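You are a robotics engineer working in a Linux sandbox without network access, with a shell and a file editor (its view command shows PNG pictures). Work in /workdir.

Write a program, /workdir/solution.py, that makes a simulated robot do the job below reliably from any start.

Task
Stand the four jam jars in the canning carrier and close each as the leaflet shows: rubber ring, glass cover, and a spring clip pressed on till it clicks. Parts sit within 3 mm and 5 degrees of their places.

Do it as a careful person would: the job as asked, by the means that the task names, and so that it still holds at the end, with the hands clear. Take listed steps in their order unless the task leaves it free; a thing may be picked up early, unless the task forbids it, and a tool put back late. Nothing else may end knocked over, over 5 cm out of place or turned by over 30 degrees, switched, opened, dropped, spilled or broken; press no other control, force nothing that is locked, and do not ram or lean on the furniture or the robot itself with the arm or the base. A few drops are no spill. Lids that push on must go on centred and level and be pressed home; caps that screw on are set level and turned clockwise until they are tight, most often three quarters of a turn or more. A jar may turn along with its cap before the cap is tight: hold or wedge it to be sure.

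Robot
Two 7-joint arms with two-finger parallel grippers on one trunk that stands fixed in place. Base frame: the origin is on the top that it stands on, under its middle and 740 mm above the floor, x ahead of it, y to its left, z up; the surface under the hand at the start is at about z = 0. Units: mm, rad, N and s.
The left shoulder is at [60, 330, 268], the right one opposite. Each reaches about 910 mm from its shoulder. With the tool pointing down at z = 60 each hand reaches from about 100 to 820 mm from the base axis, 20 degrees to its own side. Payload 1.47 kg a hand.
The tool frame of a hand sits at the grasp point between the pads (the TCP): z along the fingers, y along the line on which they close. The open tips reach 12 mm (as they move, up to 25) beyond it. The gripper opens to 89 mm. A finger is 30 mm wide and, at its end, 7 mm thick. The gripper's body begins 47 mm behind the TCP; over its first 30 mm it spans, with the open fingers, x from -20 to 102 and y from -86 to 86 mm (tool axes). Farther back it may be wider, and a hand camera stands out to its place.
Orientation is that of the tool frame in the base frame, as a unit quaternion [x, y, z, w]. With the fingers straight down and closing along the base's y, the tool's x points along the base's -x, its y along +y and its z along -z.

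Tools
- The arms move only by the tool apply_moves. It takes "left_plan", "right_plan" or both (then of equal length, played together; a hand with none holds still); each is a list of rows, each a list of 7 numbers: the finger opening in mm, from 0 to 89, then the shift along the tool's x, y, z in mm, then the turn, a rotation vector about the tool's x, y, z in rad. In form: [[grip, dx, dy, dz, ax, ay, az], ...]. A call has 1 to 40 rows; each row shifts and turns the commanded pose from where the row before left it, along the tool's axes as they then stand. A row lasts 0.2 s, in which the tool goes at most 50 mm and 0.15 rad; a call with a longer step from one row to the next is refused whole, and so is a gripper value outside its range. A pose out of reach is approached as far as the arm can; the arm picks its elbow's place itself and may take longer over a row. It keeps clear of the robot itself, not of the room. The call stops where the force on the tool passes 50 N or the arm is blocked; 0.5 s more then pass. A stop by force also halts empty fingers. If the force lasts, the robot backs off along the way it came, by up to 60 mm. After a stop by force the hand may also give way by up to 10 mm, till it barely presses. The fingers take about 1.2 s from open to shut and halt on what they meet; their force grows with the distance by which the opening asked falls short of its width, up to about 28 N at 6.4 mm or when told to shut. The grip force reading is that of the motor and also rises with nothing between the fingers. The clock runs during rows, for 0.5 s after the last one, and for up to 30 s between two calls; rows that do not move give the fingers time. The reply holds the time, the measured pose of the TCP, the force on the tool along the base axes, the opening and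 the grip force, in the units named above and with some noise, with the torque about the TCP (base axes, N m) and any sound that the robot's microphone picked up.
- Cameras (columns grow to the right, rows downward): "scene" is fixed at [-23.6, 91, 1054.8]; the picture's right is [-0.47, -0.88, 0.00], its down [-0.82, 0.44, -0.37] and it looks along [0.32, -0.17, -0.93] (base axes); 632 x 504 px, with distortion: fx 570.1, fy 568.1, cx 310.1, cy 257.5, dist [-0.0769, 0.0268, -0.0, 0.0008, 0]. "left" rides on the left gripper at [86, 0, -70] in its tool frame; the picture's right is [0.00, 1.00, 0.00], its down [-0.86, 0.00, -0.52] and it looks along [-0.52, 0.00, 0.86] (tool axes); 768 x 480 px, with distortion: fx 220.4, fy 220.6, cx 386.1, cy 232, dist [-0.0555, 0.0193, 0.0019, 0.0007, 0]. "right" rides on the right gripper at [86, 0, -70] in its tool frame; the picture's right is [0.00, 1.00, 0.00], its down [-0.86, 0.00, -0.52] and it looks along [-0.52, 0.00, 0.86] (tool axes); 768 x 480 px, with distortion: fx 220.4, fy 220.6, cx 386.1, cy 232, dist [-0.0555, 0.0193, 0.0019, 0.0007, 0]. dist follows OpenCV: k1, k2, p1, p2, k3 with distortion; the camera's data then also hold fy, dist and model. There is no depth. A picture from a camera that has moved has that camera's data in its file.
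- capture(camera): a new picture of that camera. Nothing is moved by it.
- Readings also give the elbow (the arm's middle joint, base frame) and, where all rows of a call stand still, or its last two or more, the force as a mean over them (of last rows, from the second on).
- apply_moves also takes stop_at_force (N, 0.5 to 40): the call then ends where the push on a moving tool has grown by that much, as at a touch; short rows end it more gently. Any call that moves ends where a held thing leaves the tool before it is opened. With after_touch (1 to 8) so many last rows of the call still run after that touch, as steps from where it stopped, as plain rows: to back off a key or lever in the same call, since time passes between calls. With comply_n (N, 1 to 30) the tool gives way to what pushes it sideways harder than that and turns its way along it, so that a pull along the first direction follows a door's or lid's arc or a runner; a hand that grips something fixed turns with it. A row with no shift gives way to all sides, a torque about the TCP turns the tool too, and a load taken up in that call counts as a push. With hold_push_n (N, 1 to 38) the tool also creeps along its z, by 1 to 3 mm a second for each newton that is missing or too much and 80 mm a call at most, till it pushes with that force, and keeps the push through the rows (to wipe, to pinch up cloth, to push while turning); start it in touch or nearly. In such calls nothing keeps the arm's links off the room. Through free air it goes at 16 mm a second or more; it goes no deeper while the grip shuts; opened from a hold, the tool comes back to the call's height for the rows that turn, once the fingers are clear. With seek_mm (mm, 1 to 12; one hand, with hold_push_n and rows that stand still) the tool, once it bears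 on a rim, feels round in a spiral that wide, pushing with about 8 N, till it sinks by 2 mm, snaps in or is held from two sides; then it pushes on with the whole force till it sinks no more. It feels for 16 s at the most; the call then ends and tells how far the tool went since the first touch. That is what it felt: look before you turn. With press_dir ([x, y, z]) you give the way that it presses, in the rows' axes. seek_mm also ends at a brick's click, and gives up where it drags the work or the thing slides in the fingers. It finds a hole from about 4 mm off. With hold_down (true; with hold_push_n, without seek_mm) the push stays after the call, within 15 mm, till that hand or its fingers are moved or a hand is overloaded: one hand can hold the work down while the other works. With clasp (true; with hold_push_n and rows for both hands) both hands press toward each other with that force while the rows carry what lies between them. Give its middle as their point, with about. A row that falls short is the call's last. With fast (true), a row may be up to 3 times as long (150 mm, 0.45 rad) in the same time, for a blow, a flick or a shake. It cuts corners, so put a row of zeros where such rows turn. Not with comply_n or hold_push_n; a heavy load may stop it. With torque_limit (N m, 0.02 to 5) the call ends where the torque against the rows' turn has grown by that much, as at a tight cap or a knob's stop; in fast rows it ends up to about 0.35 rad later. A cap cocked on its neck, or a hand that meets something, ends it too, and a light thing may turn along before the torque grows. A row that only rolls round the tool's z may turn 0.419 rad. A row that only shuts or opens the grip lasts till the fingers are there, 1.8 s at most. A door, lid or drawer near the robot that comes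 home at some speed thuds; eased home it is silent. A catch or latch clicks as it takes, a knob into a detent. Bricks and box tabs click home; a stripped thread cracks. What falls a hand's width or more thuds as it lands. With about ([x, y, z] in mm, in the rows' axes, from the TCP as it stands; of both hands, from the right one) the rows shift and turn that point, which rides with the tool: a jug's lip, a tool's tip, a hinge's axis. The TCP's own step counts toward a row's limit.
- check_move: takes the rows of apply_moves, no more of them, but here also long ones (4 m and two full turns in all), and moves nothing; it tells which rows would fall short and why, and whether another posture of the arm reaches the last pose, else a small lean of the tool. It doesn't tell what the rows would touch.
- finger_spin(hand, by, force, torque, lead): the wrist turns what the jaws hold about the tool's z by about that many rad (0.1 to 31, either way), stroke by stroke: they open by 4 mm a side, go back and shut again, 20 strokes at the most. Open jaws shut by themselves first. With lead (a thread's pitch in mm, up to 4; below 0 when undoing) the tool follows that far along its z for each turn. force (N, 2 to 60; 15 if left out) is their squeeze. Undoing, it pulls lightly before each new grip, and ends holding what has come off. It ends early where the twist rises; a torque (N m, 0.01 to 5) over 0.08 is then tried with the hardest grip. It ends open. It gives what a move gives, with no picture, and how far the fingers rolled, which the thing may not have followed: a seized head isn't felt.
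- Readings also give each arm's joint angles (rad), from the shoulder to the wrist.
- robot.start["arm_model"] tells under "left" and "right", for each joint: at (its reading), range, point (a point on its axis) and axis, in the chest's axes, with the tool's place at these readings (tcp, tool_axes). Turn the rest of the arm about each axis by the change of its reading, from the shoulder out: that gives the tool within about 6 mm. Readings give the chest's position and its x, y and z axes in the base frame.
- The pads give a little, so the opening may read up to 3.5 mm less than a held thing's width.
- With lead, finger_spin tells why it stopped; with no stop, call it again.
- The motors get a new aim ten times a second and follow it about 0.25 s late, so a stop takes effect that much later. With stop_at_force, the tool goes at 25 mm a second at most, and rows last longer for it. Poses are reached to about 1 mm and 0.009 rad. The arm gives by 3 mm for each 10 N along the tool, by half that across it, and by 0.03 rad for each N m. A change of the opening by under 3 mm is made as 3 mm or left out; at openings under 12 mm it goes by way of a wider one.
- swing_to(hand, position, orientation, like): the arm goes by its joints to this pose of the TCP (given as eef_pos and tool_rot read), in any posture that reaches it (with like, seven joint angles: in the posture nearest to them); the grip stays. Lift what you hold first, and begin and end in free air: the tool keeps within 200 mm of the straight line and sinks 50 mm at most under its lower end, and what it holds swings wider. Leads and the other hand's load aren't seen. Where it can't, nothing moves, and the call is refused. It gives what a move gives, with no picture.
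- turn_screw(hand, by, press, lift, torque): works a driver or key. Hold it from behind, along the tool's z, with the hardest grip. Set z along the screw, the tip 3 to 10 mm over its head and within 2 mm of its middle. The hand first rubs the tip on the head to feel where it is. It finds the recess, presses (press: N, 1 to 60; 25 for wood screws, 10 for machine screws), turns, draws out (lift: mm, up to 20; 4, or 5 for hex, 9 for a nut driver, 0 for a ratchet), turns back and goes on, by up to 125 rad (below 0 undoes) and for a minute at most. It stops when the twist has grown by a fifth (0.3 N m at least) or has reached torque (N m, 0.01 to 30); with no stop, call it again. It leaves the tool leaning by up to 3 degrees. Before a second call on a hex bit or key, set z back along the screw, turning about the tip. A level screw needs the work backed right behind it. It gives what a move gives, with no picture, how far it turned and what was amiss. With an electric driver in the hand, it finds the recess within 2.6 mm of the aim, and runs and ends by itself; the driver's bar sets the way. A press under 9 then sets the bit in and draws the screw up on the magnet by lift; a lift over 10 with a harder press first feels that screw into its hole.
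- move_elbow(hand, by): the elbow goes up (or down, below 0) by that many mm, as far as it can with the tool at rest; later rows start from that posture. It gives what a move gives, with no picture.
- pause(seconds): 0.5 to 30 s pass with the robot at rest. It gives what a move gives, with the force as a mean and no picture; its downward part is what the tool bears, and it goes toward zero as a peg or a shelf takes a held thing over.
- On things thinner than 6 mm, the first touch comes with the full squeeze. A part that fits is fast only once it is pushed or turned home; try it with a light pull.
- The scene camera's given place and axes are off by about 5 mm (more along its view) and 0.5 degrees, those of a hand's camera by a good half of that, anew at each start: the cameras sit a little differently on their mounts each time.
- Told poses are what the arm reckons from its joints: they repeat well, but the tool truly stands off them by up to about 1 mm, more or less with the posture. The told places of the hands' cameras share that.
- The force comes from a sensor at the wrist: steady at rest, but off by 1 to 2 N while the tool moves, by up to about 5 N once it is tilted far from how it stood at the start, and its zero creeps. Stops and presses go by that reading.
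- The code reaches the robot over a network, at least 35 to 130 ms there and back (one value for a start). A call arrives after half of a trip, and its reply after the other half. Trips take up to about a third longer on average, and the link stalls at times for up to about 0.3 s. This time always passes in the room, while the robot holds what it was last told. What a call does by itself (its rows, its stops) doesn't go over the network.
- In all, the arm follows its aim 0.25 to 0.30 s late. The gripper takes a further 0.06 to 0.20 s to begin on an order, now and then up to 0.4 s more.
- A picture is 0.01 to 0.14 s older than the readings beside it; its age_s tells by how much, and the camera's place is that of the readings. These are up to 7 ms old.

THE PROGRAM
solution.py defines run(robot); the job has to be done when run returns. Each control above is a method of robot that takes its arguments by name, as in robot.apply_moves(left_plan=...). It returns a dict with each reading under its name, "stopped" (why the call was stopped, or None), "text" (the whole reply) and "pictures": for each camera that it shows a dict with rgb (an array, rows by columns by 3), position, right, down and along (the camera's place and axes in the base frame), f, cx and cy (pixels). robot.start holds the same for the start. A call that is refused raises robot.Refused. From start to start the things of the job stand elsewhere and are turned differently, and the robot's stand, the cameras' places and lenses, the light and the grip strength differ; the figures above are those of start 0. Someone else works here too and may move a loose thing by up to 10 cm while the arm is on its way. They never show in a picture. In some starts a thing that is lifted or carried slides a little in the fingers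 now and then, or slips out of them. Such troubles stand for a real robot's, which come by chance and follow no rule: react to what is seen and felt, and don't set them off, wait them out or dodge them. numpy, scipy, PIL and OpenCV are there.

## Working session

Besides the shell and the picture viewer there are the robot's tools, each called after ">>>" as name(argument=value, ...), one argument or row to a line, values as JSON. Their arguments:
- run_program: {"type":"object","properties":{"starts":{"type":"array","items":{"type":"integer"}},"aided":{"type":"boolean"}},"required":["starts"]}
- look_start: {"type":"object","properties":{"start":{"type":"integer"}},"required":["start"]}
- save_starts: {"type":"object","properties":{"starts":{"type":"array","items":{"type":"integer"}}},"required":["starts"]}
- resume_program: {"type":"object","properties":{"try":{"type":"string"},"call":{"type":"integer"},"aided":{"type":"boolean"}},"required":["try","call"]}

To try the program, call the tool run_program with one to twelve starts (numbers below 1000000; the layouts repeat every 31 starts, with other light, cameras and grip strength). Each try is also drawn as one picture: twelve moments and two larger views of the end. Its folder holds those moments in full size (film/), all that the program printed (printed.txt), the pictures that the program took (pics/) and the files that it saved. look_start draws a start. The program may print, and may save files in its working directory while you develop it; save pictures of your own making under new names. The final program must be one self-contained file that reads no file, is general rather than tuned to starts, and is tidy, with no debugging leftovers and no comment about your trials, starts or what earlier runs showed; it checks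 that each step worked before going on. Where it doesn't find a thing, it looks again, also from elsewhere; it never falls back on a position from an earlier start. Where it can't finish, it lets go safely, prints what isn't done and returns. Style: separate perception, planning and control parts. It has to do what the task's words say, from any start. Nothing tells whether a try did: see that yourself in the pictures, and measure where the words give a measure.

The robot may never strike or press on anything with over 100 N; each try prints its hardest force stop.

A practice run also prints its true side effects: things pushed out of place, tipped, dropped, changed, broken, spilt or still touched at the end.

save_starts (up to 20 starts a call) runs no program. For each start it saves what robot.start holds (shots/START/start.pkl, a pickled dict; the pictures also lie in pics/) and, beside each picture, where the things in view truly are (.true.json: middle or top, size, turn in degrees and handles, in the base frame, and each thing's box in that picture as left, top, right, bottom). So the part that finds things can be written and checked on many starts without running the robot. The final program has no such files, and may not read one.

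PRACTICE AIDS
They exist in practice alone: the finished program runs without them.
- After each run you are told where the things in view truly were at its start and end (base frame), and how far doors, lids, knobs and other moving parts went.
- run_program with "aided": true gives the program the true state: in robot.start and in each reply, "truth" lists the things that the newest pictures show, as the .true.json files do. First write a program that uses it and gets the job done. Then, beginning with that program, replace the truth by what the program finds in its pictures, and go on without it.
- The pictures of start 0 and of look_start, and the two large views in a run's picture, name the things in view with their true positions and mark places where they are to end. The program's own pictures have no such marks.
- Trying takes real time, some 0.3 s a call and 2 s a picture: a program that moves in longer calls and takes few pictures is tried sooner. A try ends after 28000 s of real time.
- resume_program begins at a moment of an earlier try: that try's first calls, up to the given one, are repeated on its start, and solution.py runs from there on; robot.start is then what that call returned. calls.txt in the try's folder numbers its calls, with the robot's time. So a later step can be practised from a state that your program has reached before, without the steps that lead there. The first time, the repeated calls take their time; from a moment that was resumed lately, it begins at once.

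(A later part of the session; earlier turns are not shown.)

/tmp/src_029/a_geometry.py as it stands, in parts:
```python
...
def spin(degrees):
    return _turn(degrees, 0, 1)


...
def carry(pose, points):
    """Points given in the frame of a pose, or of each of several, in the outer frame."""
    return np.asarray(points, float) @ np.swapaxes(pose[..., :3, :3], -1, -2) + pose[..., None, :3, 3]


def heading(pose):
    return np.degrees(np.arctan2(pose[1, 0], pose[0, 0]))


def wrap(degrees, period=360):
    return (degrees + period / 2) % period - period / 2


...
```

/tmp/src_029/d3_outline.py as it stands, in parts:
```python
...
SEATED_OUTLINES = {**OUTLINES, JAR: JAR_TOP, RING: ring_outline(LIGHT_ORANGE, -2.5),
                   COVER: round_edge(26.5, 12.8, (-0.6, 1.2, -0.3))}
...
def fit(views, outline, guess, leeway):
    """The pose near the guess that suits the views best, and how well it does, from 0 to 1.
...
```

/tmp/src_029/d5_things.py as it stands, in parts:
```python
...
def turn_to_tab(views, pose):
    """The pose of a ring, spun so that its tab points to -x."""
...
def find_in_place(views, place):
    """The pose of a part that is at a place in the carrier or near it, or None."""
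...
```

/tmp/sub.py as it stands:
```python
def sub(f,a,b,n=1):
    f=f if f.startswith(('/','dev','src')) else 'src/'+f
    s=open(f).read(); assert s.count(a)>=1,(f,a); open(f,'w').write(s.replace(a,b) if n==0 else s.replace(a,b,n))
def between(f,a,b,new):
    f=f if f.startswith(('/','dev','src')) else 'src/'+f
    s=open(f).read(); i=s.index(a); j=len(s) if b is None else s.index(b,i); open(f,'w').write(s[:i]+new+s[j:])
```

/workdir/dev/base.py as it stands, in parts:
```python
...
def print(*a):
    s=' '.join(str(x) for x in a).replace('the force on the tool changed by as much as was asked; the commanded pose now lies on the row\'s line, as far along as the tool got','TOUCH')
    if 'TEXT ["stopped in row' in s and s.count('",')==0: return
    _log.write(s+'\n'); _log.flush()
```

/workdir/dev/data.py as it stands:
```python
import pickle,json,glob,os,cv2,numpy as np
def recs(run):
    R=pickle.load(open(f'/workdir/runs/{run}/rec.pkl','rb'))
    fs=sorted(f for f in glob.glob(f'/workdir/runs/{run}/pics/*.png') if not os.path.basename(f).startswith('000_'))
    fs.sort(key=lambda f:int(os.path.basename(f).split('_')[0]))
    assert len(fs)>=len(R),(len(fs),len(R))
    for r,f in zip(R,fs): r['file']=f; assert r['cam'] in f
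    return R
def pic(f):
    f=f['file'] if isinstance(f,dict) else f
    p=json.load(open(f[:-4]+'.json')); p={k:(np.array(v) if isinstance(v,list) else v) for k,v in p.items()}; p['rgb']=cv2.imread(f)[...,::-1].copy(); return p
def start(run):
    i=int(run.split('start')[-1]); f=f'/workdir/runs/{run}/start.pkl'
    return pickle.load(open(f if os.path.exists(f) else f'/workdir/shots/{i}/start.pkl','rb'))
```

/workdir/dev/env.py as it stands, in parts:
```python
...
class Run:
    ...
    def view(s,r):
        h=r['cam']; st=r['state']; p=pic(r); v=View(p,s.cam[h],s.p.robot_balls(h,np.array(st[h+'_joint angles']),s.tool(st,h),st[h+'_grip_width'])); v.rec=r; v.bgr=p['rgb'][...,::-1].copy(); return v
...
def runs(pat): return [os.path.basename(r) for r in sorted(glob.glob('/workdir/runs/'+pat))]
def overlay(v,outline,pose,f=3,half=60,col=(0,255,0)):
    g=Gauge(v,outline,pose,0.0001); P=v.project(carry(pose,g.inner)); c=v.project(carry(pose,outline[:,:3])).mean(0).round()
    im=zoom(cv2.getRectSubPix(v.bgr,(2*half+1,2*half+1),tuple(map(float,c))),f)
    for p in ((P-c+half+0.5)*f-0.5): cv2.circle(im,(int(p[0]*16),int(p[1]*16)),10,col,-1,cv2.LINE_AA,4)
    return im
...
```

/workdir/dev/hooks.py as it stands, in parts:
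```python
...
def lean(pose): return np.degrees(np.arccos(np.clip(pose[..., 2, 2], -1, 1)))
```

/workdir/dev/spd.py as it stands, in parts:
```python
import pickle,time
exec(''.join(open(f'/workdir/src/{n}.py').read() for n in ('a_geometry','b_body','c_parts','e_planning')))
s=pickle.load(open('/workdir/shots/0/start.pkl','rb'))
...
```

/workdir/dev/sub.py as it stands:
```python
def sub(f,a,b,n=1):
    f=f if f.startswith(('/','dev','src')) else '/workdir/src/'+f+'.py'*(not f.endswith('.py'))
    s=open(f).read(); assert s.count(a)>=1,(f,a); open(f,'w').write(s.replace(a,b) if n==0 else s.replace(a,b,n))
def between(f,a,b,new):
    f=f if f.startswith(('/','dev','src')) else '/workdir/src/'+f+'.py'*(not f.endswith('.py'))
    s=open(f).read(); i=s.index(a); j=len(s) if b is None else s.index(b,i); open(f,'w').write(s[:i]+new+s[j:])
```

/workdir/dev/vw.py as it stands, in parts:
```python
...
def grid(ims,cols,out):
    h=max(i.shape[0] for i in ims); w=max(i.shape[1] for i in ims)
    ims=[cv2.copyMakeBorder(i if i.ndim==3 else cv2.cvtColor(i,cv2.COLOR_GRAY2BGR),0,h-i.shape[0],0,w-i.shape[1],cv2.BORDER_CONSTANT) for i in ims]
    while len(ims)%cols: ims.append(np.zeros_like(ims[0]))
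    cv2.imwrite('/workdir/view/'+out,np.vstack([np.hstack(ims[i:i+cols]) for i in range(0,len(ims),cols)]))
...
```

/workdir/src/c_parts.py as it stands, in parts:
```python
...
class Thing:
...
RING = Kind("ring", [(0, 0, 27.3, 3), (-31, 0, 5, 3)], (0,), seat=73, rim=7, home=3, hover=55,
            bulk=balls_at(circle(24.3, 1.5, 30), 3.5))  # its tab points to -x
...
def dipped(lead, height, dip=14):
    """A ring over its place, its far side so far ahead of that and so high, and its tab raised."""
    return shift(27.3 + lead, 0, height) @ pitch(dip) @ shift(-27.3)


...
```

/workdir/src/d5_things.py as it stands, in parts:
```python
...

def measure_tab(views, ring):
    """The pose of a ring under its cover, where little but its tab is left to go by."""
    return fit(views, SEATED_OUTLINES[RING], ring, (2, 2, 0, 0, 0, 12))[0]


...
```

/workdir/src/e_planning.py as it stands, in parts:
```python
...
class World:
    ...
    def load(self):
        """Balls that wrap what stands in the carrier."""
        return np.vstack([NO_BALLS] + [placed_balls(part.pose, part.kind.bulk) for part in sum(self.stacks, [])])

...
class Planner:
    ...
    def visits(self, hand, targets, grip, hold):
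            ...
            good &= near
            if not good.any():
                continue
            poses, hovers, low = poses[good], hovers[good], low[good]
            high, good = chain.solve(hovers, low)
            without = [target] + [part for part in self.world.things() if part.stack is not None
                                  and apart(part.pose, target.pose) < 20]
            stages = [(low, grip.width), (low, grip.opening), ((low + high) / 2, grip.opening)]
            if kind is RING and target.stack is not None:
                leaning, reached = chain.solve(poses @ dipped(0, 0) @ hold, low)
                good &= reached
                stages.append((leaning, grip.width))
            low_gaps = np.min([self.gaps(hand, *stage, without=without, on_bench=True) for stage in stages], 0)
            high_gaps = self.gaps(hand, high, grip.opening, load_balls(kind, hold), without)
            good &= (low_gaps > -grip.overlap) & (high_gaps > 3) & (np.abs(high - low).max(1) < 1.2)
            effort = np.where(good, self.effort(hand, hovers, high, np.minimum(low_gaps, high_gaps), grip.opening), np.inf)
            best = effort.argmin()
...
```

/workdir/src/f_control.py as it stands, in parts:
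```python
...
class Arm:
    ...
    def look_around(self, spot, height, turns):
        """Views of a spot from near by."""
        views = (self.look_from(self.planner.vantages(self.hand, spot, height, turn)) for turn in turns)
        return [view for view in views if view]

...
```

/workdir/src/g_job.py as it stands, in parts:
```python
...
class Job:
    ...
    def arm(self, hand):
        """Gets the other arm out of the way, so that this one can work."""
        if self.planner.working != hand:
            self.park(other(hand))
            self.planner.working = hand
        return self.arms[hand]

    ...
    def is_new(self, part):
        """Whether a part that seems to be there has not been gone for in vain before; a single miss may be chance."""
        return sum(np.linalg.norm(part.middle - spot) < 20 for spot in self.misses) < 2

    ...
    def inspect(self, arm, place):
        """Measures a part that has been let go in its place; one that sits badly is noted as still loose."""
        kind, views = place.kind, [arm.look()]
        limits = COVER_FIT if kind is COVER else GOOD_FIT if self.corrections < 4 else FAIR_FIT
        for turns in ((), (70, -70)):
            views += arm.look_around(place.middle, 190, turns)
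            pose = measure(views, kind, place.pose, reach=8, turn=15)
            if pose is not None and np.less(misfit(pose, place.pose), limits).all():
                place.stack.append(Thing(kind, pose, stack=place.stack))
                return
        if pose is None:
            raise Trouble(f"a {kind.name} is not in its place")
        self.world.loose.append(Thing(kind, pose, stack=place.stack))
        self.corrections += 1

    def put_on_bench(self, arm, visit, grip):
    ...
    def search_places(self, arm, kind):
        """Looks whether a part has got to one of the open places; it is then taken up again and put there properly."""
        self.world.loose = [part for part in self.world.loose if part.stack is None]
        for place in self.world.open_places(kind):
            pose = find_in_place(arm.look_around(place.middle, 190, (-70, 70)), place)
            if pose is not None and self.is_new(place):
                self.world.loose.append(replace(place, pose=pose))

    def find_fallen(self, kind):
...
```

View /workdir/view/a.png

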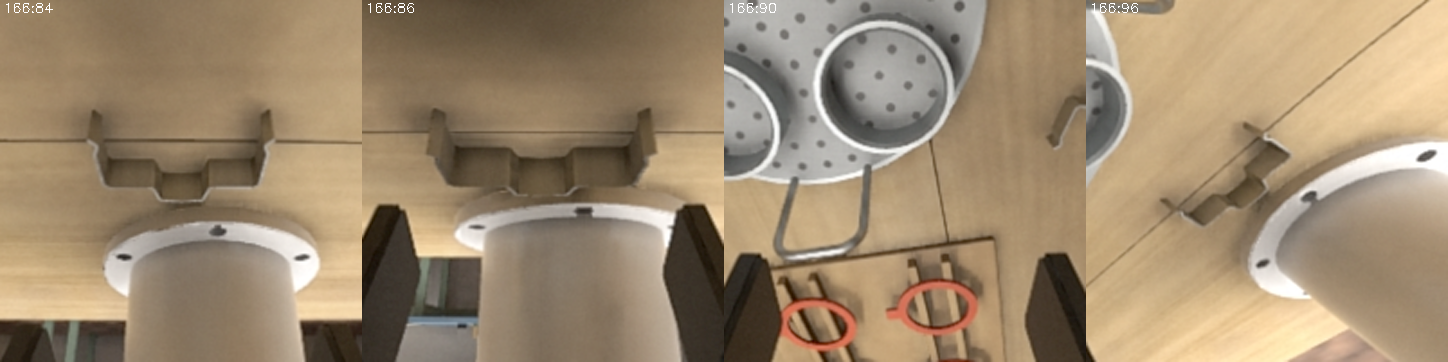

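```bash
cd /workdir && cat > /tmp/ed.py <<'EOF'
exec(open('/workdir/dev/sub.py').read())
sub('d5_things',"def measure_tab(",'''def measure_perched(views, ring):
    """The pose of a ring that has been measured as lying level on its jar, but may lean with one side on the neck."""
    outline = SEATED_OUTLINES[RING]
    guess, _ = max((fit(views, outline, ring @ spin(side) @ dipped(0, 0, 11) @ spin(-side), (5, 5, 0, 0, 0, 0))
                    for side in range(0, 360, 60)), key=lambda found: found[1])
    leaning, _ = fit(views, outline, turn_to_tab(views, guess), (3, 3, 3, 8, 8, 8))
    return leaning if leaning[2, 2] < np.cos(np.radians(8)) else ring


def measure_tab(''')
sub('g_job',"""        self.world.loose.append(Thing(kind, pose, stack=place.stack))
        self.corrections += 1
""","""        self.note_misplaced(place, pose, views)
        self.corrections += 1

    def note_misplaced(self, place, pose, views):
        self.world.loose.append(replace(place, pose=measure_perched(views, pose) if place.kind is RING else pose))
""")
sub('g_job',"""            pose = find_in_place(arm.look_around(place.middle, 190, (-70, 70)), place)
            if pose is not None and self.is_new(place):
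                self.world.loose.append(replace(place, pose=pose))
""","""            views = arm.look_around(place.middle, 190, (-70, 0, 70))
            pose = find_in_place(views, place)
            if pose is not None and self.is_new(place):
                self.note_misplaced(place, pose, views)
""")
EOF
python3 /tmp/ed.py; cat > /tmp/t1.py <<'EOF'
exec(open('/workdir/dev/env.py').read())
ims=[]
for name in runs('029*'):
    r=Run(name); N=pickle.load(open(f'/workdir/runs/{name}/notes.pkl','rb'))
    for n in N:
        if n['kind']=='RING' and n['seated'] and n['nv']>=2 and n['what']=='see ' and n['truth'] and n['guess'][2,3]>60 and n['score']>0.3:
            V=[r.view(x) for x in r.R[n['rec']-n['nv']+1:n['rec']+1]]
            t=n['truth']; c=lambda p:(carry(p,[(-4,0,1.5)])[0]-t['centre']).round(1)
            p=measure_perched(V,n['pose'])
            print(name[-3:],n['rec'],n['nv'],'truth tilt',t['tilt'],'z',t['centre'][2],'| level',c(n['pose']),round(n['score'],2),'| astray',c(p),'lean %.0f'%lean(p),'yaw %.0f'%wrap(heading(p)-t['yaw']-90),flush=True)
            if t['tilt'] and len(ims)<18: ims+=[overlay(v,SEATED_OUTLINES[RING],p,f=2,half=55) for v in V[-2:]]
grid(ims,6,'/workdir/view/a.png')
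EOF
python3 /tmp/t1.py 2>&1 | tail -50
```

```text
157 76 3 truth tilt 0 z 75.0 | level [ 0.7 -1.4 -0.5] 0.51 | astray [ 0.7 -1.4 -0.5] lean 0 yaw -0
157 100 3 truth tilt 0 z 75.0 | level [ 1.3 -0.5 -0.5] 0.5 | astray [ 1.3 -0.5 -0.5] lean 0 yaw 0
157 129 3 truth tilt 0 z 75.0 | level [ 1.3 -0.7 -0.5] 0.52 | astray [ 1.3 -0.7 -0.5] lean 0 yaw -1
157 190 2 truth tilt 15 z 80.0 | level [ 0.2 -0.3 -5.5] 0.48 | astray [ 0.6 -0.5 -0.6] lean 13 yaw -1
157 206 2 truth tilt 15 z 80.0 | level [ 5.1 -6.  -5.5] 0.42 | astray [ 0.6 -0.5 -0.7] lean 14 yaw -2
157 223 2 truth tilt 15 z 80.0 | level [ 4.1 -3.6 -5.5] 0.4 | astray [-0.5  1.5 -0.6] lean 15 yaw -2
157 240 2 truth tilt 15 z 80.0 | level [ 3.7 -4.3 -5.5] 0.39 | astray [-0.7  1.3 -0.6] lean 15 yaw -2
159 127 3 truth tilt 0 z 75.0 | level [-0.2 -1.2 -0.5] 0.49 | astray [-0.2 -1.2 -0.5] lean 0 yaw -1
159 158 3 truth tilt 9 z 78.0 | level [-1.1 -1.6 -3.5] 0.51 | astray [-0.6 -1.6  0. ] lean 10 yaw -0
159 165 3 truth tilt 11 z 78.0 | level [ 0.5 -1.3 -3.5] 0.5 | astray [-0.2 -1.2 -0.1] lean 11 yaw 0
159 177 3 truth tilt 18 z 77.0 | level [ 0.7 -0.1 -2.5] 0.38 | astray [-0.2 -0.4 -0.1] lean 16 yaw -1
159 194 2 truth tilt 22 z 76.0 | level [ 0.9 -0.2 -1.5] 0.4 | astray [-0.3 -0.6  0.9] lean 20 yaw -3
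159 211 2 truth tilt 22 z 76.0 | level [ 0.9 -0.2 -1.5] 0.39 | astray [-0.3 -0.5  0.6] lean 19 yaw -2
161 57 3 truth tilt 0 z 75.0 | level [ 0.4  1.6 -0.5] 0.47 | astray [ 0.4  1.6 -0.5] lean 0 yaw -1
166 63 3 truth tilt 0 z 75.0 | level [ 0.2  0.1 -0.5] 0.5 | astray [ 0.2  0.1 -0.5] lean 0 yaw 0
166 85 3 truth tilt 16 z 77.0 | level [ 1.9  0.5 -2.5] 0.35 | astray [0.5 0.7 1.1] lean 15 yaw 2
166 107 2 truth tilt 11 z 78.0 | level [-0.5 -0.4 -3.5] 0.53 | astray [-0.  -0.   0.2] lean 11 yaw -1
```

View /workdir/view/a.png

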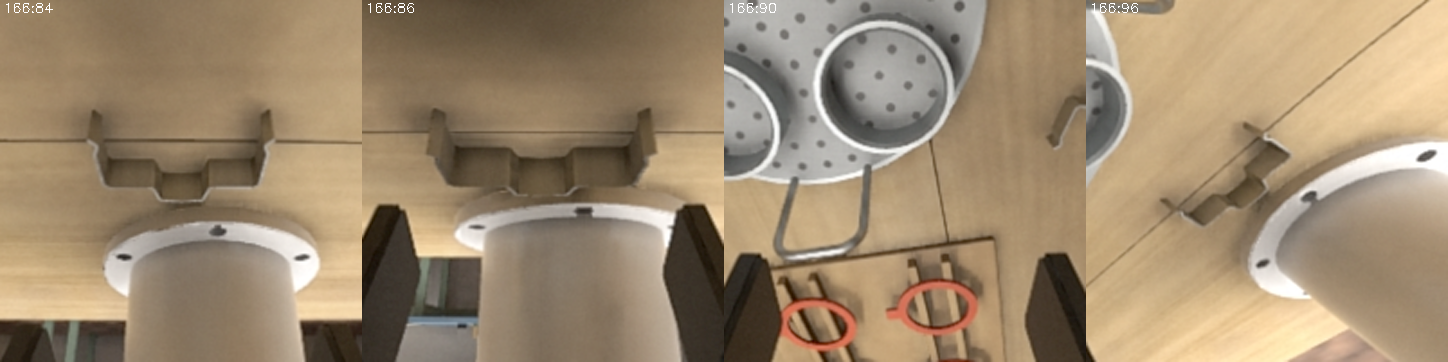

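```bash
cd /workdir && python3 - <<'EOF'
exec(open('/workdir/dev/sub.py').read())
sub('e_planning',"if kind is RING and target.stack is not None:","if kind is RING and target.stack is not None and target not in self.world.loose:")
EOF
cat src/d2_detect.py src/b_body.py; cat dev/vw.py; cat dev/drops.py; ls -la view | tail -5
```

```text
# ---- finding things: many views are laid over each other on a plane at the thing's height

@dataclass
class Mark:
    """How a kind of thing stands out: its colour at spots on it exceeds that at spots around it."""
    height: float
    colour: tuple  # weights of red, green and blue
    sides: list  # for each side of the thing, the spots on it and those around it
    turns: tuple
    least: float
    sure: float = np.inf  # how well the thing's outline must fit from afar to leave no doubt


def round_mark(height, colour, on, around, least, sure=np.inf):
    def quarter(radii, number):
        return np.vstack([circle(radius, 0, 48)[12 * number:12 * number + 12, :2] for radius in radii])
    return Mark(height, colour, [(quarter(on, side), quarter(around, side)) for side in range(4)], (0,), least, sure)


def lying_clip_mark():
    sides = []
    for corners in ([(-3, 29), (-26, 29)], [(-26, 29), (-26, 11), (-35, 8), (-36, 0)]):
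        points, directions = along(corners)
        aside = 11 * directions[:, ::-1] * [1, -1]
        sides += [(points * [1, side], np.vstack([points - aside, points + aside]) * [1, side]) for side in (1, -1)]
    return Mark(7, (-1, 0, 0.3), sides, tuple(range(0, 360, 10)), 0.05, 0.07)


def standing_clip_mark(height):
    sides = []
    for low, high in ((-27, -14), (14, 27)):
        points, _ = along([(0, low), (0, high)])
        sides.append((np.vstack([points + (x, 0) for x in (-3, 0, 3)]), np.vstack([points + (x, 0) for x in (-17, 17)])))
    return Mark(height, (-1, 0, 1), sides, tuple(range(0, 180, 10)), 0.15)


# Kind, the height at which it stands, and its mark.
CARRIER_MARK = round_mark(5, (-1, 0, 1), (70, 80, 90), (108, 115), 0.15)
RING_MARK = round_mark(2, (1, -1, 0), (23, 25), (12, 36), 0.15, 0.16)
MARKS = [
    (JAR, 0, round_mark(70, (0.15, -1, 0.7), (5, 10, 14), (30, 35), 0.15, 0.2)),
    (RING, RACK_TOP, RING_MARK),
    (RING, 0, RING_MARK),
    (COVER, 0, round_mark(9, (-1, 1, 0), (12, 18, 22), (33, 37), 0.13, 0.12)),
    (LYING_CLIP, 0, lying_clip_mark()),
    (CLIP, 0, standing_clip_mark(28)),
    (UPTURNED_CLIP, 0, standing_clip_mark(10)),
]


class Chart:
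    """A grid over a part of the bench."""
    STEP = 2.5

    def __init__(self, views, low, high):
        self.views, self.low = views, np.array(low, float)
        self.grid = np.stack(np.meshgrid(*(np.arange(a, b, self.STEP) for a, b in zip(low, high)), indexing="ij"), -1)

    def layer(self, height):
        """The colours on a plane, as they differ from the bench's; nearer views count for more."""
        points = np.dstack([self.grid, np.full(self.grid.shape[:2], height)]).astype(np.float32)
        total, weights = np.zeros(points.shape, np.float32), np.zeros(points.shape[:2], np.float32)
        for view in self.views:
            seen = view.sees(points)
            weight = (400 / np.linalg.norm(points[seen] - view.pose[:3, 3], axis=1)) ** 4
            total[seen] += weight[:, None] * (lookup(view.log, view.project(points[seen])) - view.camera.bench_colour)
            weights[seen] += weight
        nearest_seen = ndimage.distance_transform_edt(weights == 0, return_distances=False, return_indices=True)
        return (total / np.maximum(weights, 1e-9)[..., None])[tuple(nearest_seen)]

    def kernel(self, on, around, turn):
        half = int(np.linalg.norm(around, axis=1).max() / self.STEP) + 2
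        kernel = np.zeros((2 * half + 1, 2 * half + 1), np.float32)
        for spots, sign in ((on, 1), (around, -1)):
            cells = np.round(spots @ spin(turn)[:2, :2].T / self.STEP).astype(int) + half
            np.add.at(kernel, tuple(cells.T), sign / len(spots))
        return kernel

    def find(self, mark, count, base=0):
        """The poses at which all sides of the mark stand out best, each with its contrast."""
        image = blur(self.layer(base + mark.height) @ np.float32(mark.colour), 0.6)
        scores = np.array([np.min([cv2.filter2D(image, -1, self.kernel(on, around, turn)) for on, around in mark.sides], 0)
                           for turn in mark.turns])
        best, found = np.pad(scores.max(0)[12:-12, 12:-12], 12), []
        while len(found) < count and best.max() > mark.least:
            cell = np.unravel_index(best.argmax(), best.shape)
            found.append((shift(*self.grid[cell], base) @ spin(mark.turns[scores[(slice(None), *cell)].argmax()]), best[cell]))
            best[np.linalg.norm(self.grid - self.grid[cell], axis=2) < 45] = 0
        return found


def learn_bench_colour(views):
    """Notes the colour that the bench has in each camera that took the views."""
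    points = np.array([(x, y, 0) for x in range(150, 500, 10) for y in range(-350, 351, 10)], float)
    for camera in {view.camera for view in views}:
        camera.bench_colour = np.median(np.vstack([lookup(view.log, view.project(points[view.sees(points)]))
                                                   for view in views if view.camera is camera]), 0)

# ======================================================================================
# The robot's body: kinematics and shape
# ======================================================================================

HANDS = ("left", "right")
FINGER_HALF_WIDTH = 15
WRIST_BEHIND = 247
# The camera pole between the arms, as balls (x, y, z, radius): clamp, plate and rod.
POLE = np.array([(x, y, 22, 22) for x, y, _ in circle(29, 0, 10)] + [(0, 0, 55, 40), (-85, 0, 95, 35)]
                + [(x, y, 89, 14) for x in range(-58, 63, 20) for y in (-12, 12)]
                + [(-5 - 0.22 * min(z - 100, 650), 0, z, 26) for z in range(110, 1000, 30)], float)


def other(hand):
    return HANDS[1 - HANDS.index(hand)]


def tip_reach(opening):
    """How far the fingertips stand beyond the TCP; they swing forward as they shut."""
    return np.sqrt(55 ** 2 - (opening / 2 - 8.9) ** 2) - 29.8


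def hand_balls(opening):
    """Balls (x, y, z, radius) in the tool's frame that fill fingers, gripper and camera."""
    finger = [(12, 3.5, 3.5, 3.5), (11, 4.5, 11, 4.5), (10, 5.5, 21, 5.5), (8, 8, 34, 8),
              (3, 16, 48, 13), (0, 25, 62, 16), (0, 27, 78, 17)]
    balls = [(x, side * (opening / 2 + out), tip_reach(opening) - back, radius)
             for side in (-1, 1) for half, out, back, radius in finger for x in sorted({-half, 0, half})]
    body = [(0, -25, -78, 30), (0, 25, -78, 30), (0, -18, -115, 38), (0, 18, -115, 38), (0, 0, -160, 44),
            (0, 0, -200, 48), (0, 0, -245, 52), (-40, 0, -85, 18)]
    camera = [(94, -10, -74, 15), (94, 10, -74, 15), (77, -10, -84, 15), (77, 10, -84, 15), (55, 0, -105, 20)]
    return np.array(balls + body + camera)


class Chain:
    """Kinematics of one arm; every method works on many postures at once."""

    def __init__(self, start, hand):
        model, chest = start["arm_model"][hand], np.array(start["chest position"])
        self.rest, self.limits = np.array(model["at"]), np.array(model["range"])
        self.points = np.array(model["point"]) + chest
        self.axes = np.array(model["axis"]) / np.linalg.norm(model["axis"], axis=1)[:, None]
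        self.tool = rigid(model["tcp"] + chest, Rotation.from_matrix(np.transpose(model["tool_axes"])))
        self.shoulder = self.points[0]
        self.sense = np.sign(self.axes[0, 2])

    def forward(self, postures):
        """The tool's poses, and a point on each joint's axis and the axis itself."""
        pose = np.tile(np.eye(4), (len(postures), 1, 1))
        points, axes = [], []
        for joint, (point, axis) in enumerate(zip(self.points, self.axes)):
            points.append(pose[:, :3, :3] @ point + pose[:, :3, 3])
            axes.append(pose[:, :3, :3] @ axis)
            step = np.tile(np.eye(4), (len(postures), 1, 1))
            step[:, :3, :3] = Rotation.from_rotvec(np.outer(postures[:, joint] - self.rest[joint], axis)).as_matrix()
            step[:, :3, 3] = point - step[:, :3, :3] @ point
            pose = pose @ step
        return pose @ self.tool, np.stack(points, 1), np.stack(axes, 1)

    def seeds(self, poses):
        """Elbow-up postures that point at the poses."""
        wrist = poses[:, :2, 3] - WRIST_BEHIND * poses[:, :2, 2] - self.shoulder[:2]
        postures = np.tile([0, 0.2, 0, 2.0, 0, np.pi - 2.2, 0], (len(poses), 1))
        postures[:, 0] = self.sense * np.arctan2(wrist[:, 1], wrist[:, 0])
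        rest = np.swapaxes(self.forward(postures)[0], 1, 2) @ poses
        postures[:, 6] = self.sense * np.arctan2(rest[:, 1, 0] - rest[:, 0, 1], rest[:, 0, 0] + rest[:, 1, 1])
        return postures

    def solve(self, poses, seeds=None):
        """Postures near the seeds that reach the poses, and which of them do so well inside the limits."""
        postures = self.seeds(poses) if seeds is None else seeds.copy()
        mobility = np.array([1, 1, 0.1, 1, 0.6, 1, 1])
        searching = np.arange(len(poses))
        for _ in range(40):
            tool, points, axes = self.forward(postures[searching])
            goal = poses[searching]
            twist = Rotation.from_matrix(goal[:, :3, :3] @ np.swapaxes(tool[:, :3, :3], 1, 2)).as_rotvec()
            error = np.c_[goal[:, :3, 3] - tool[:, :3, 3], 200 * twist]
            jacobian = np.concatenate([np.cross(axes, tool[:, None, :3, 3] - points), 200 * axes], 2)
            weighted = jacobian * mobility[:, None]
            damped = np.swapaxes(jacobian, 1, 2) @ weighted + 25 * np.eye(6)
            step = (weighted @ np.linalg.solve(damped, error[..., None]))[..., 0]
            postures[searching] += step * 0.4 / np.maximum(np.abs(step).max(1, keepdims=True), 0.4)
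            postures[:, 3] = np.clip(postures[:, 3], 0.65, self.limits[3, 1] - 0.07)
            searching = searching[np.abs(error).max(1) > 0.2]
            if not len(searching):
                break
        postures = (postures + np.pi) % (2 * np.pi) - np.pi
        good = ((postures > self.limits[:, 0] + 0.06) & (postures < self.limits[:, 1] - 0.06)).all(1)
        good[searching] = False
        return postures, good

    def link_balls(self, points, axes):
        """Balls that fill the upper arm and the forearm, whose motors sit to one side of the joints."""
        shoulder, bend, elbow, wrist = (points[:, joint] for joint in (0, 2, 3, 4))
        aside = axes * self.sense
        upper, fore = bend - shoulder, wrist - elbow
        centres = ([shoulder + t * upper + out * aside[:, 1] for t, out in ((0, 72), (0.3, 76), (0.45, 15), (0.65, 0))]
                   + [(shoulder + 0.7 * upper + elbow) / 2, elbow, elbow - 58 * aside[:, 3]]
                   + [wrist - back * aside[:, 4] for back in (0, 60, 120, 180)]
                   + [elbow + 0.25 * fore - 55 * aside[:, 3], wrist - 220 * aside[:, 4] - 15 * aside[:, 3]]
                   + [wrist - back * aside[:, 4] - 45 * aside[:, 5] for back in (0, 70)])
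        return np.concatenate([np.stack(centres, 1), np.full((len(points), len(centres), 1), 57)], 2)

    def column_balls(self):
        """Balls that fill the column under the shoulder."""
        x, y, top = self.shoulder
        return np.array([[x, y, z, 54] for z in np.arange(20, top - 40, 20)] + [[x, y, 0, 66], [x, y, top, 62]])

    def keep_out(self):
        """Balls round the column that the robot lets no hand into."""
        x, y, top = self.shoulder
        return np.array([[x, y, z, np.interp(z, (60, 120, 240, top), (83, 73, 72, 66))] for z in np.arange(20, top, 15)])
import cv2,numpy as np,pickle
def load(run,name):
    L=pickle.load(open(f'/workdir/runs/{run}/{name}.pkl','rb'))
    return list(L['pictures'].values())[0]
def bgr(p): return np.ascontiguousarray(p['rgb'][...,::-1])
def grid(ims,cols,out):
    h=max(i.shape[0] for i in ims); w=max(i.shape[1] for i in ims)
    ims=[cv2.copyMakeBorder(i if i.ndim==3 else cv2.cvtColor(i,cv2.COLOR_GRAY2BGR),0,h-i.shape[0],0,w-i.shape[1],cv2.BORDER_CONSTANT) for i in ims]
    while len(ims)%cols: ims.append(np.zeros_like(ims[0]))
    cv2.imwrite('/workdir/view/'+out,np.vstack([np.hstack(ims[i:i+cols]) for i in range(0,len(ims),cols)]))
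def zoom(im,f): return cv2.resize(im,None,fx=f,fy=f,interpolation=cv2.INTER_CUBIC)
from scipy.spatial.transform import Rotation as Rot
class Cam:
    def __init__(s,p,dp=(0,0,0),dr=(0,0,0)):
        s.im=bgr(p); R=np.array([p['right'],p['down'],p['along']],float).T
        R=Rot.from_matrix(R).as_matrix()
        s.R=R@Rot.from_rotvec(dr).as_matrix(); s.o=np.array(p['position'])+R@np.array(dp,float)
        s.f=np.array([p['f'],p.get('fy',p['f'])]); s.c=np.array([p['cx'],p['cy']]); s.d=np.array(p.get('dist',[0]*5),float)
    def proj(s,P):
        q=(np.asarray(P,float)-s.o)@s.R; z=np.maximum(q[...,2],1e-3); x=q[...,0]/z;y=q[...,1]/z
        r2=x*x+y*y;k1,k2,p1,p2,k3=s.d; k=1+k1*r2+k2*r2**2+k3*r2**3
        return np.stack([x*k+2*p1*x*y+p2*(r2+2*x*x),y*k+p1*(r2+2*y*y)+2*p2*x*y],-1)*s.f+s.c
    def ray(s,uv):
        K=np.array([[s.f[0],0,s.c[0]],[0,s.f[1],s.c[1]],[0,0,1]])
        n=cv2.undistortPointsIter(np.asarray(uv,float).reshape(-1,1,2),K,s.d,None,None,(3,50,1e-9)).reshape(-1,2)
        return np.c_[n,np.ones(len(n))]@s.R.T
    def onz(s,uv,z):
        r=s.ray(uv); return s.o+r*((z-s.o[2])/r[:,2])[:,None]
    def ortho(s,c,z,half,res,yaw=0):
        g=np.arange(-half,half+1e-6,res); X,Y=np.meshgrid(g,-g); a=np.radians(yaw)
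        P=np.stack([c[0]+X*np.cos(a)-Y*np.sin(a),c[1]+X*np.sin(a)+Y*np.cos(a),np.full_like(X,z)],-1)
        uv=s.proj(P).astype(np.float32)
        return cv2.remap(s.im,uv[...,0],uv[...,1],cv2.INTER_CUBIC)
def ticks(im,half,res,step=10):
    im=im.copy()
    for v in np.arange(-(half//step)*step,half+1,step):
        k=int(round((v+half)/res)); 
        cv2.line(im,(k,0),(k,8),(0,255,0),1); cv2.line(im,(0,k),(8,k),(0,255,0),1)
        cv2.putText(im,str(int(v)),(k-8,20),0,0.35,(0,255,0)); cv2.putText(im,str(int(-v)),(10,k+4),0,0.35,(0,255,0))
    return im

# ---- deliberate drops over the carrier (stress test) ----
_PLAN=eval(open('/workdir/dev/drop_plan.txt').read()).get(start_number(),{})
_DICE=np.random.default_rng(start_number()); _DROPPED={}
def _truth_of(name): return [(t['name'][-6:],np.round(t['centre']).astype(int).tolist(),round(t['yaw']),t['tilt']) for t in SPY.truth or [] if name in t['name']]
@_wrap(Job,'put_in_place')
def _(old,job,arm,visit,grip):
    kind=arm.kind; key=(kind.name,4-job.world.missing(kind))
    if key[1] in _PLAN.get(kind.name,()) and key not in _DROPPED:
        _DROPPED[key]=1
        c=job.world.carrier.middle; at=(arm.aim@inv(arm.hold))[:2,3]
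        a=np.arctan2(*(at-c)[::-1])+_DICE.choice([-1,1])*_DICE.uniform(.4,1.0); to=c+_DICE.uniform(55,95)*np.array([np.cos(a),np.sin(a)]); d=to-at; d*=min(1,80/np.linalg.norm(d))
        arm.glide(shift(*d,_DICE.uniform(5,40))@arm.aim)
        log('DROP',kind.name,(arm.aim@inv(arm.hold))[:3,3],'carrier',c,heading(job.world.carrier.pose))
        o=arm.opening; arm.kind=arm.hold=None
        w=inv(arm.aim)[:3,:3]@np.r_[_DICE.normal(0,4,2),0]
        arm._play([[grip.opening+6,*w,0,0,0]]*2+[[grip.opening+6,*-w,0,0,0]]*2); arm.opening=grip.opening+6
        arm.look(); log('LANDED',_truth_of({'ring':'seal'}.get(kind.name,kind.name)))
        raise Trouble(f'a {kind.name} slipped out (dropped)')
    return old(job,arm,visit,grip)
-rw-r--r--  1 agent agent 3015723 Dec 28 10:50 m12.png
-rw-r--r--  1 agent agent 3009501 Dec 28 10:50 m18.png
-rw-r--r--  1 agent agent 2947603 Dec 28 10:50 m24.png
-rw-r--r--  1 agent agent 3017485 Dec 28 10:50 m30.png
-rw-r--r--  1 agent agent 2966194 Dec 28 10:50 m6.png
```

```bash
cd /workdir && python3 - <<'EOF'
import pickle,glob
d=glob.glob('runs/027*131')[0]
R=pickle.load(open(d+'/rec.pkl','rb')); last=None
for i,r in enumerate(R):
    for t in r['truth'] or []:
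        if 'jar' in t['name'] and t['tilt']>30:
            s={k:v for k,v in t.items() if k!='box'}
            if s!=last: print(i,r['n'],s); last=s
EOF
grep -n "MOVE\|TROUBLE\|STOCK" runs/027*131/log.txt | cut -c1-220 | head -12; cat src/d1_views.py | sed -n 1,110p
```

```text
30 124 {'name': 'fresh jam jar', 'centre': [456.0, 118.0, 27.0], 'size': [54.0, 54.0, 75.0], 'yaw': -67.0, 'tilt': 90, 'foot_top_z': [-8.0, 62.0]}
65:STOCK True [('jar', 525, 256, 0, 0), ('jar', 385, 92, 0, 0), ('jar', 339, 293, 0, 0), ('jar', 376, 369, 0, 0), ('ring', 324, -287, 15, 0), ('ring', 324, -205, 15, 1), ('ring', 231, -289, 15, -1), ('ring', 233, -215, 1
66:MOVE left jar [525.0, 256.0, 0.0] -> seat [249.0, 29.0, 5.0] tilt 0 w 54 cost 0.44 cpu 0.66
154:MOVE left jar [385.0, 92.0, 0.0] -> seat [171.0, 60.0, 5.0] tilt 0 w 54 cost 0.57 cpu 0.19
171:TROUBLE a jar slipped out of the fingers
215:STOCK False [('jar', 340, 293, 0, 0), ('jar', 377, 369, 0, 0), ('ring', 324, -205, 15, 0), ('ring', 324, -287, 15, 2), ('ring', 231, -289, 15, -1), ('ring', 234, -215, 15, -1), ('cover', 469, 60, 0, 0), ('cover', 386
290:STOCK False [('jar', 340, 293, 0, 0), ('jar', 376, 370, 0, 0), ('ring', 324, -205, 15, 0), ('ring', 324, -287, 15, 0), ('ring', 233, -215, 15, -2), ('ring', 231, -289, 15, -2), ('cover', 469, 59, 0, 0), ('cover', 386
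291:MOVE left jar [376.0, 370.0, 0.0] -> seat [171.0, 60.0, 5.0] tilt 0 w 54 cost 0.66 cpu 0.14
373:MOVE left jar [340.0, 293.0, 0.0] -> seat [219.0, -50.0, 5.0] tilt 0 w 54 cost 0.8 cpu 0.09
454:NOMOVE []
495:STOCK False [('ring', 324, -205, 15, 0), ('ring', 324, -288, 15, 1), ('ring', 231, -289, 15, -1), ('ring', 234, -215, 15, 0), ('cover', 469, 59, 0, 0), ('cover', 386, 170, 0, 0), ('cover', 280, 203, 0, 0), ('cover', 
551:STOCK False [('ring', 324, -206, 15, -1), ('ring', 324, -287, 15, 2), ('ring', 233, -215, 15, -2), ('ring', 231, -289, 15, -1), ('cover', 469, 59, 0, 0), ('cover', 386, 170, 0, 0), ('cover', 279, 203, 0, 0), ('cover'
552:NOMOVE []

# ======================================================================================
# Perception
# ======================================================================================

def told_pose(picture):
    axes = np.transpose([picture["right"], picture["down"], picture["along"]])
    return rigid(picture["position"], Rotation.from_matrix(axes))


def blur(image, sigma):
    return cv2.GaussianBlur(image, (0, 0), sigma)


def lookup(image, pixels):
    """An image's values at pixels given as an array of (column, row)."""
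    flat = np.asarray(pixels, np.float32).reshape(-1, 2)
    padded = np.resize(flat, (len(flat) // 1024 + 1, 1024, 2))
    values = cv2.remap(image, padded, None, cv2.INTER_LINEAR, borderMode=cv2.BORDER_REPLICATE)
    return values.reshape(-1, *image.shape[2:])[:len(flat)].reshape(np.shape(pixels)[:-1] + image.shape[2:])


class HandCamera:
    """A hand's camera: its lens, where it is told to sit, and the correction found for that."""
    COARSE = 3

    def __init__(self, picture, tool):
        self.mount = inv(tool) @ told_pose(picture)
        self.correction = np.eye(4)
        self.bench_colour = None
        self.focus = np.array([picture["f"], picture.get("fy", picture["f"])])
        self.middle = np.array([picture["cx"], picture["cy"]])
        self.distortion = np.array(picture.get("dist", np.zeros(5)), float)
        self.size = np.array(picture["rgb"].shape[1::-1])
        pixels = np.stack(np.meshgrid(*(np.arange(0.0, side, self.COARSE) for side in self.size)), -1)
        self.coarse_rays = self.rays(pixels.reshape(-1, 2)).reshape(*pixels.shape[:2], 3).astype(np.float32)

    def rays(self, pixels):
        flat = cv2.undistortPoints(((pixels - self.middle) / self.focus)[:, None], np.eye(3), self.distortion)[:, 0]
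        rays = np.c_[flat, np.ones(len(flat))]
        return rays / np.linalg.norm(rays, axis=1, keepdims=True)

    def pixels(self, points):
        """Where points given in the camera's frame appear."""
        x, y = np.moveaxis(np.clip(points[..., :2] / np.maximum(points[..., 2:], 1), -3, 3), -1, 0)
        k1, k2, p1, p2, k3 = self.distortion
        r2 = x * x + y * y
        scale = 1 + r2 * (k1 + r2 * (k2 + r2 * k3))
        bent = np.stack([x * scale + 2 * p1 * x * y + p2 * (r2 + 2 * x * x),
                         y * scale + 2 * p2 * x * y + p1 * (r2 + 2 * y * y)], -1)
        return bent * self.focus + self.middle


class View:
    """A picture, with the balls of the robot that stand in its way."""

    def __init__(self, picture, camera, in_the_way):
        self.camera, self.told = camera, told_pose(picture)
        self.log = np.log(picture["rgb"].astype(np.float32) + 6)
        self.brightness = self.log.mean(2)
        self.free_depth = self._depth_of(in_the_way)

    def _depth_of(self, balls):
        centres, radii = carry(inv(self.pose), balls[:, :3]).astype(np.float32), (1.1 * balls[:, 3] + 1).astype(np.float32)
        depth = np.full(self.camera.coarse_rays.shape[:2], 1e4, np.float32)
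        for centre, radius in zip(centres, radii):
            if centre @ centre > 45 ** 2:
                along = self.camera.coarse_rays @ centre
                np.minimum(depth, along, out=depth, where=(along > 0) & (centre @ centre - along ** 2 < radius ** 2))
        return depth

    def past(self, balls):
        """The same view with these balls in its way as well."""
        view = copy.copy(self)
        view.free_depth = np.minimum(self.free_depth, self._depth_of(balls))
        return view

    def covered_by(self, balls):
        """The pixels in which these balls would show."""
        return cv2.resize(self._depth_of(balls), tuple(self.camera.size), interpolation=cv2.INTER_NEAREST) < 1e4

    @property
    def pose(self):
        return self.told @ self.camera.correction

    @property
    def tool(self):
        return self.told @ inv(self.camera.mount)

    def project(self, points):
        pose = self.pose
        return self.camera.pixels((points - pose[:3, 3]) @ pose[:3, :3])

    def sees(self, points):
        pixels = self.project(points)
        inside = ((pixels > 3) & (pixels < self.camera.size - 4)).all(-1)
        return inside & (np.linalg.norm(points - self.pose[:3, 3], axis=-1)
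                         < lookup(self.free_depth, pixels / self.camera.COARSE))


# ---- the carrier, whose pattern of holes also serves to calibrate the hands' cameras

HOLES = np.vstack([circle(94.5 * (0.16 * ring - 0.04 - 0.02 * (ring == 6)), 5.8, 6 * ring) for ring in range(1, 7)])


def dot_image(view):
    return blur(view.brightness, 3) - blur(view.brightness, 1.3)


def dots(view):
```

```bash
cd /workdir && cat dev/show.py | head -30; ls runs/029_start161/pics | head -30; grep -n "capture\|MOVE" runs/029_start161/log.txt | sed -n 15,30p | cut -c1-100; HALF=150 python3 dev/show.py -r 029_start161 18-21
```

```text
"show.py run n1 n2 ... : pictures of capture calls with the fitted outlines (n or a-b; -r raw)"
exec(open('/workdir/dev/env.py').read())
ims=[]; raw='-r' in sys.argv; args=[a for a in sys.argv[1:] if a[0]!='-']; half=int(os.environ.get('HALF',70)); f=float(os.environ.get('F',2))
for a in args:
    if 'start' in a: r=Run(a); N=pickle.load(open(f'/workdir/runs/{a}/notes.pkl','rb')); continue
    lo,hi=map(int,(a.split('-')*2)[:2])
    for i,rec in enumerate(r.R):
        if lo<=rec['n']<=hi:
            v=r.view(rec); ns=[n for n in N if n['rec']==i and n['what'] not in ('tip ','wide')]
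            cs=[v.project(carry(n['pose'],(SEATED_OUTLINES if n.get('seated') else OUTLINES)[globals()[n['kind']]][:,:3])).mean(0) for n in ns if n['kind']!='CARRIER' or len(ns)==1]
            c=(np.mean(cs,0) if cs else np.array([386.,240])).round()
            im=zoom(cv2.getRectSubPix(v.bgr,(2*half+1,2*half+1),tuple(map(float,c))),f); im=(255*(im/255.)**0.75).astype(np.uint8)
            for n in ns*(not raw):
                g=Gauge(v,(SEATED_OUTLINES if n.get('seated') else OUTLINES)[globals()[n['kind']]],n['pose'],1e-4); P=v.project(carry(n['pose'],g.inner[::2]))
                for p in ((P-c+half+0.5)*f-0.5): cv2.circle(im,(int(p[0]*16),int(p[1]*16)),12,(0,255,255) if n['what']=='hand' else (0,255,0),-1,cv2.LINE_AA,4)
            cv2.putText(im,'%s:%d'%(r.name.split('start')[1],rec['n']),(3,12),0,0.45,(255,255,255)); ims.append(im)
grid(ims,min(len(ims),int(1450/ims[0].shape[1])),'a.png')
000_left.json
000_left.png
000_right.json
000_right.png
000_scene.json
000_scene.png
007_left.json
007_left.png
011_left.json
011_left.png
014_left.json
014_left.png
018_left.json
018_left.png
021_left.json
021_left.png
025_left.json
025_left.png
032_right.json
032_right.png
035_right.json
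035_right.png
039_right.json
039_right.png
042_right.json
042_right.png
046_right.json
046_right.png
049_right.json
049_right.png
51:51 capture right survey
58:58 capture left survey
61:61 capture left survey
64:64 capture left survey
71:71 capture right survey
74:74 capture right survey
77:77 capture right survey
88:MOVE left jar [415.0, 115.0, 0.0] -> seat [312.0, -229.0, 5.0] tilt 0 w 54 cost 1.39 cpu 0.61
95:84 capture left work
99:86 capture left work
103:88 capture left work
109:91 capture left work
115:94 capture left work
122:96 capture left work
169:118 capture left work
172:MOVE left jar [274.0, -98.0, 0.0] -> seat [216.0, -302.0, 5.0] tilt 0 w 54 cost 0.59 cpu 0.31
```

View /workdir/view/a.png

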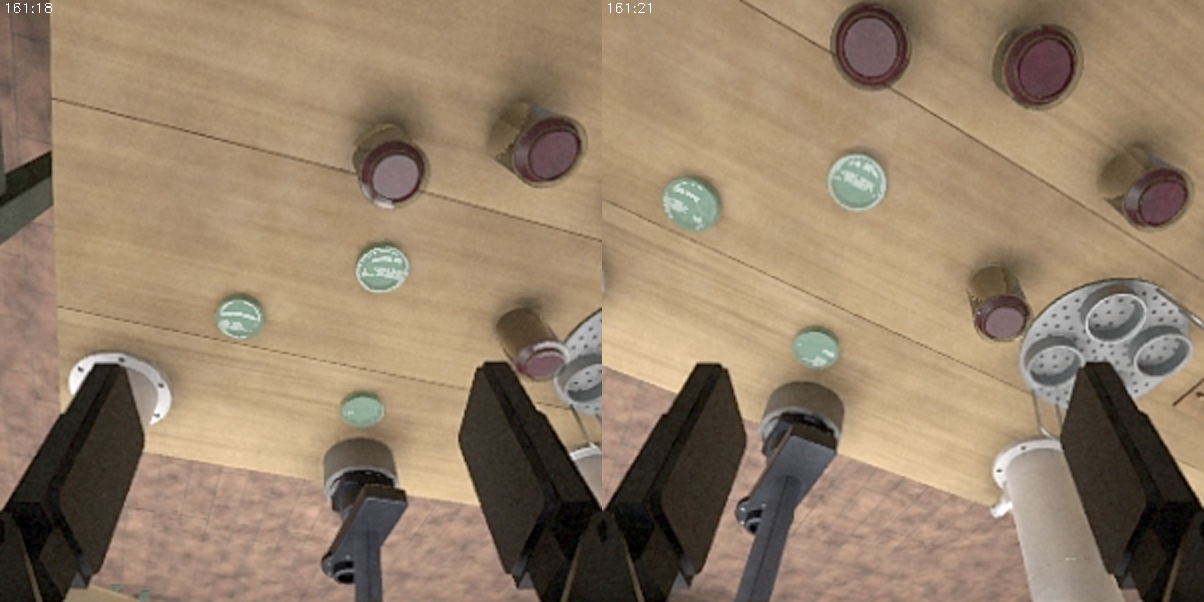

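```bash
cd /workdir && ls runs/027_start131; cat runs/027_start131/printed.txt | tail -20; sed -n 154,176p runs/027_start131/log.txt | cut -c1-200
```

```text
cal.pkl
calls.txt
film.png
log.txt
notes.pkl
printed.txt
rec.pkl
solution.py
start.pkl
Not done, because no jar was found that can be brought to its place. Not in place: 1 of the jars, 4 of the rings, 4 of the covers, 4 of the clips.
MOVE left jar [385.0, 92.0, 0.0] -> seat [171.0, 60.0, 5.0] tilt 0 w 54 cost 0.57 cpu 0.19
109 apply l [278.1, 64.5, 189.6] F [0.3, 0.1, -0.4] w 78.4 0.0 t 151.4 309   
110 swing l [384.5, 92.1, 169.4] F [0.2, 0.1, -0.3] w 78.4 0.0 t 153.8 312 dq 0.06 q [0.571, -0.148, 0.063, 2.382, 0.009, 0.908, 0.105]  
111 apply l [384.5, 92.0, 169.5] F [0.1, 0.0, -0.3] w 78.4 0.0 t 154.7 314   
112 capture left work
    see  jar s 0.39 d [0.8, 0.5, 0.0] [0.0, 0.0] err [0.7, 0.1, -0.5]
113 apply l [386.0, 91.3, 103.4] F [0.2, 0.1, 0.0] w 78.4 0.1 t 158.2 320   
      aim [0.3, -0.8, 0.3] 0.12
114 capture left work
    see  jar s 0.41 d [0.4, -0.9, 0.0] [0.0, 0.0] err [0.7, -0.9, -0.5]
115 apply l [386.0, 90.5, 64.1] F [0.4, 0.0, 0.1] w 78.4 0.1 t 160.5 324   
      aim [0.3, -0.6, -0.0] 0.12
116 capture left work
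    see  jar s 0.42 d [-0.6, 0.5, 0.0] [0.0, 0.0] err [0.4, -0.2, -0.5]
117 apply l [386.1, 90.6, 64.1] F [0.9, 0.3, 0.0] w 53.1 27.7 t 162.2 328   
GRASP True 53.1
118 apply l [386.6, 90.1, 169.9] F [0.0, 0.4, 0.0] w 42.3 0.0 t 164.3 333  STOP stopped in row 7 (left hand): the held thing left the tool; the commanded pose is now the measured one thud
TROUBLE a jar slipped out of the fingers
119 apply l [386.7, 90.1, 169.9] F [0.1, 0.4, 0.0] w 78.4 0.1 t 165.9 335   
120 apply l [386.7, 90.1, 169.9] F [0.0, 0.5, 0.0] w 78.4 0.0 t 166.7 336   
      aim [0.1, 0.0, 0.0] 0.0
121 apply l [386.7, 90.1, 169.9] F [0.0, 0.5, 0.1] w 88.3 0.0 t 168.0 338   
122 swing l [380.7, 89.8, 330.7] F [0.3, -0.1, -0.1] w 88.3 0.2 t 171.8 343 dq 0.00 q [0.644, -0.269, -0.002, 2.025, 0.002, 1.382, -2.588]  
```

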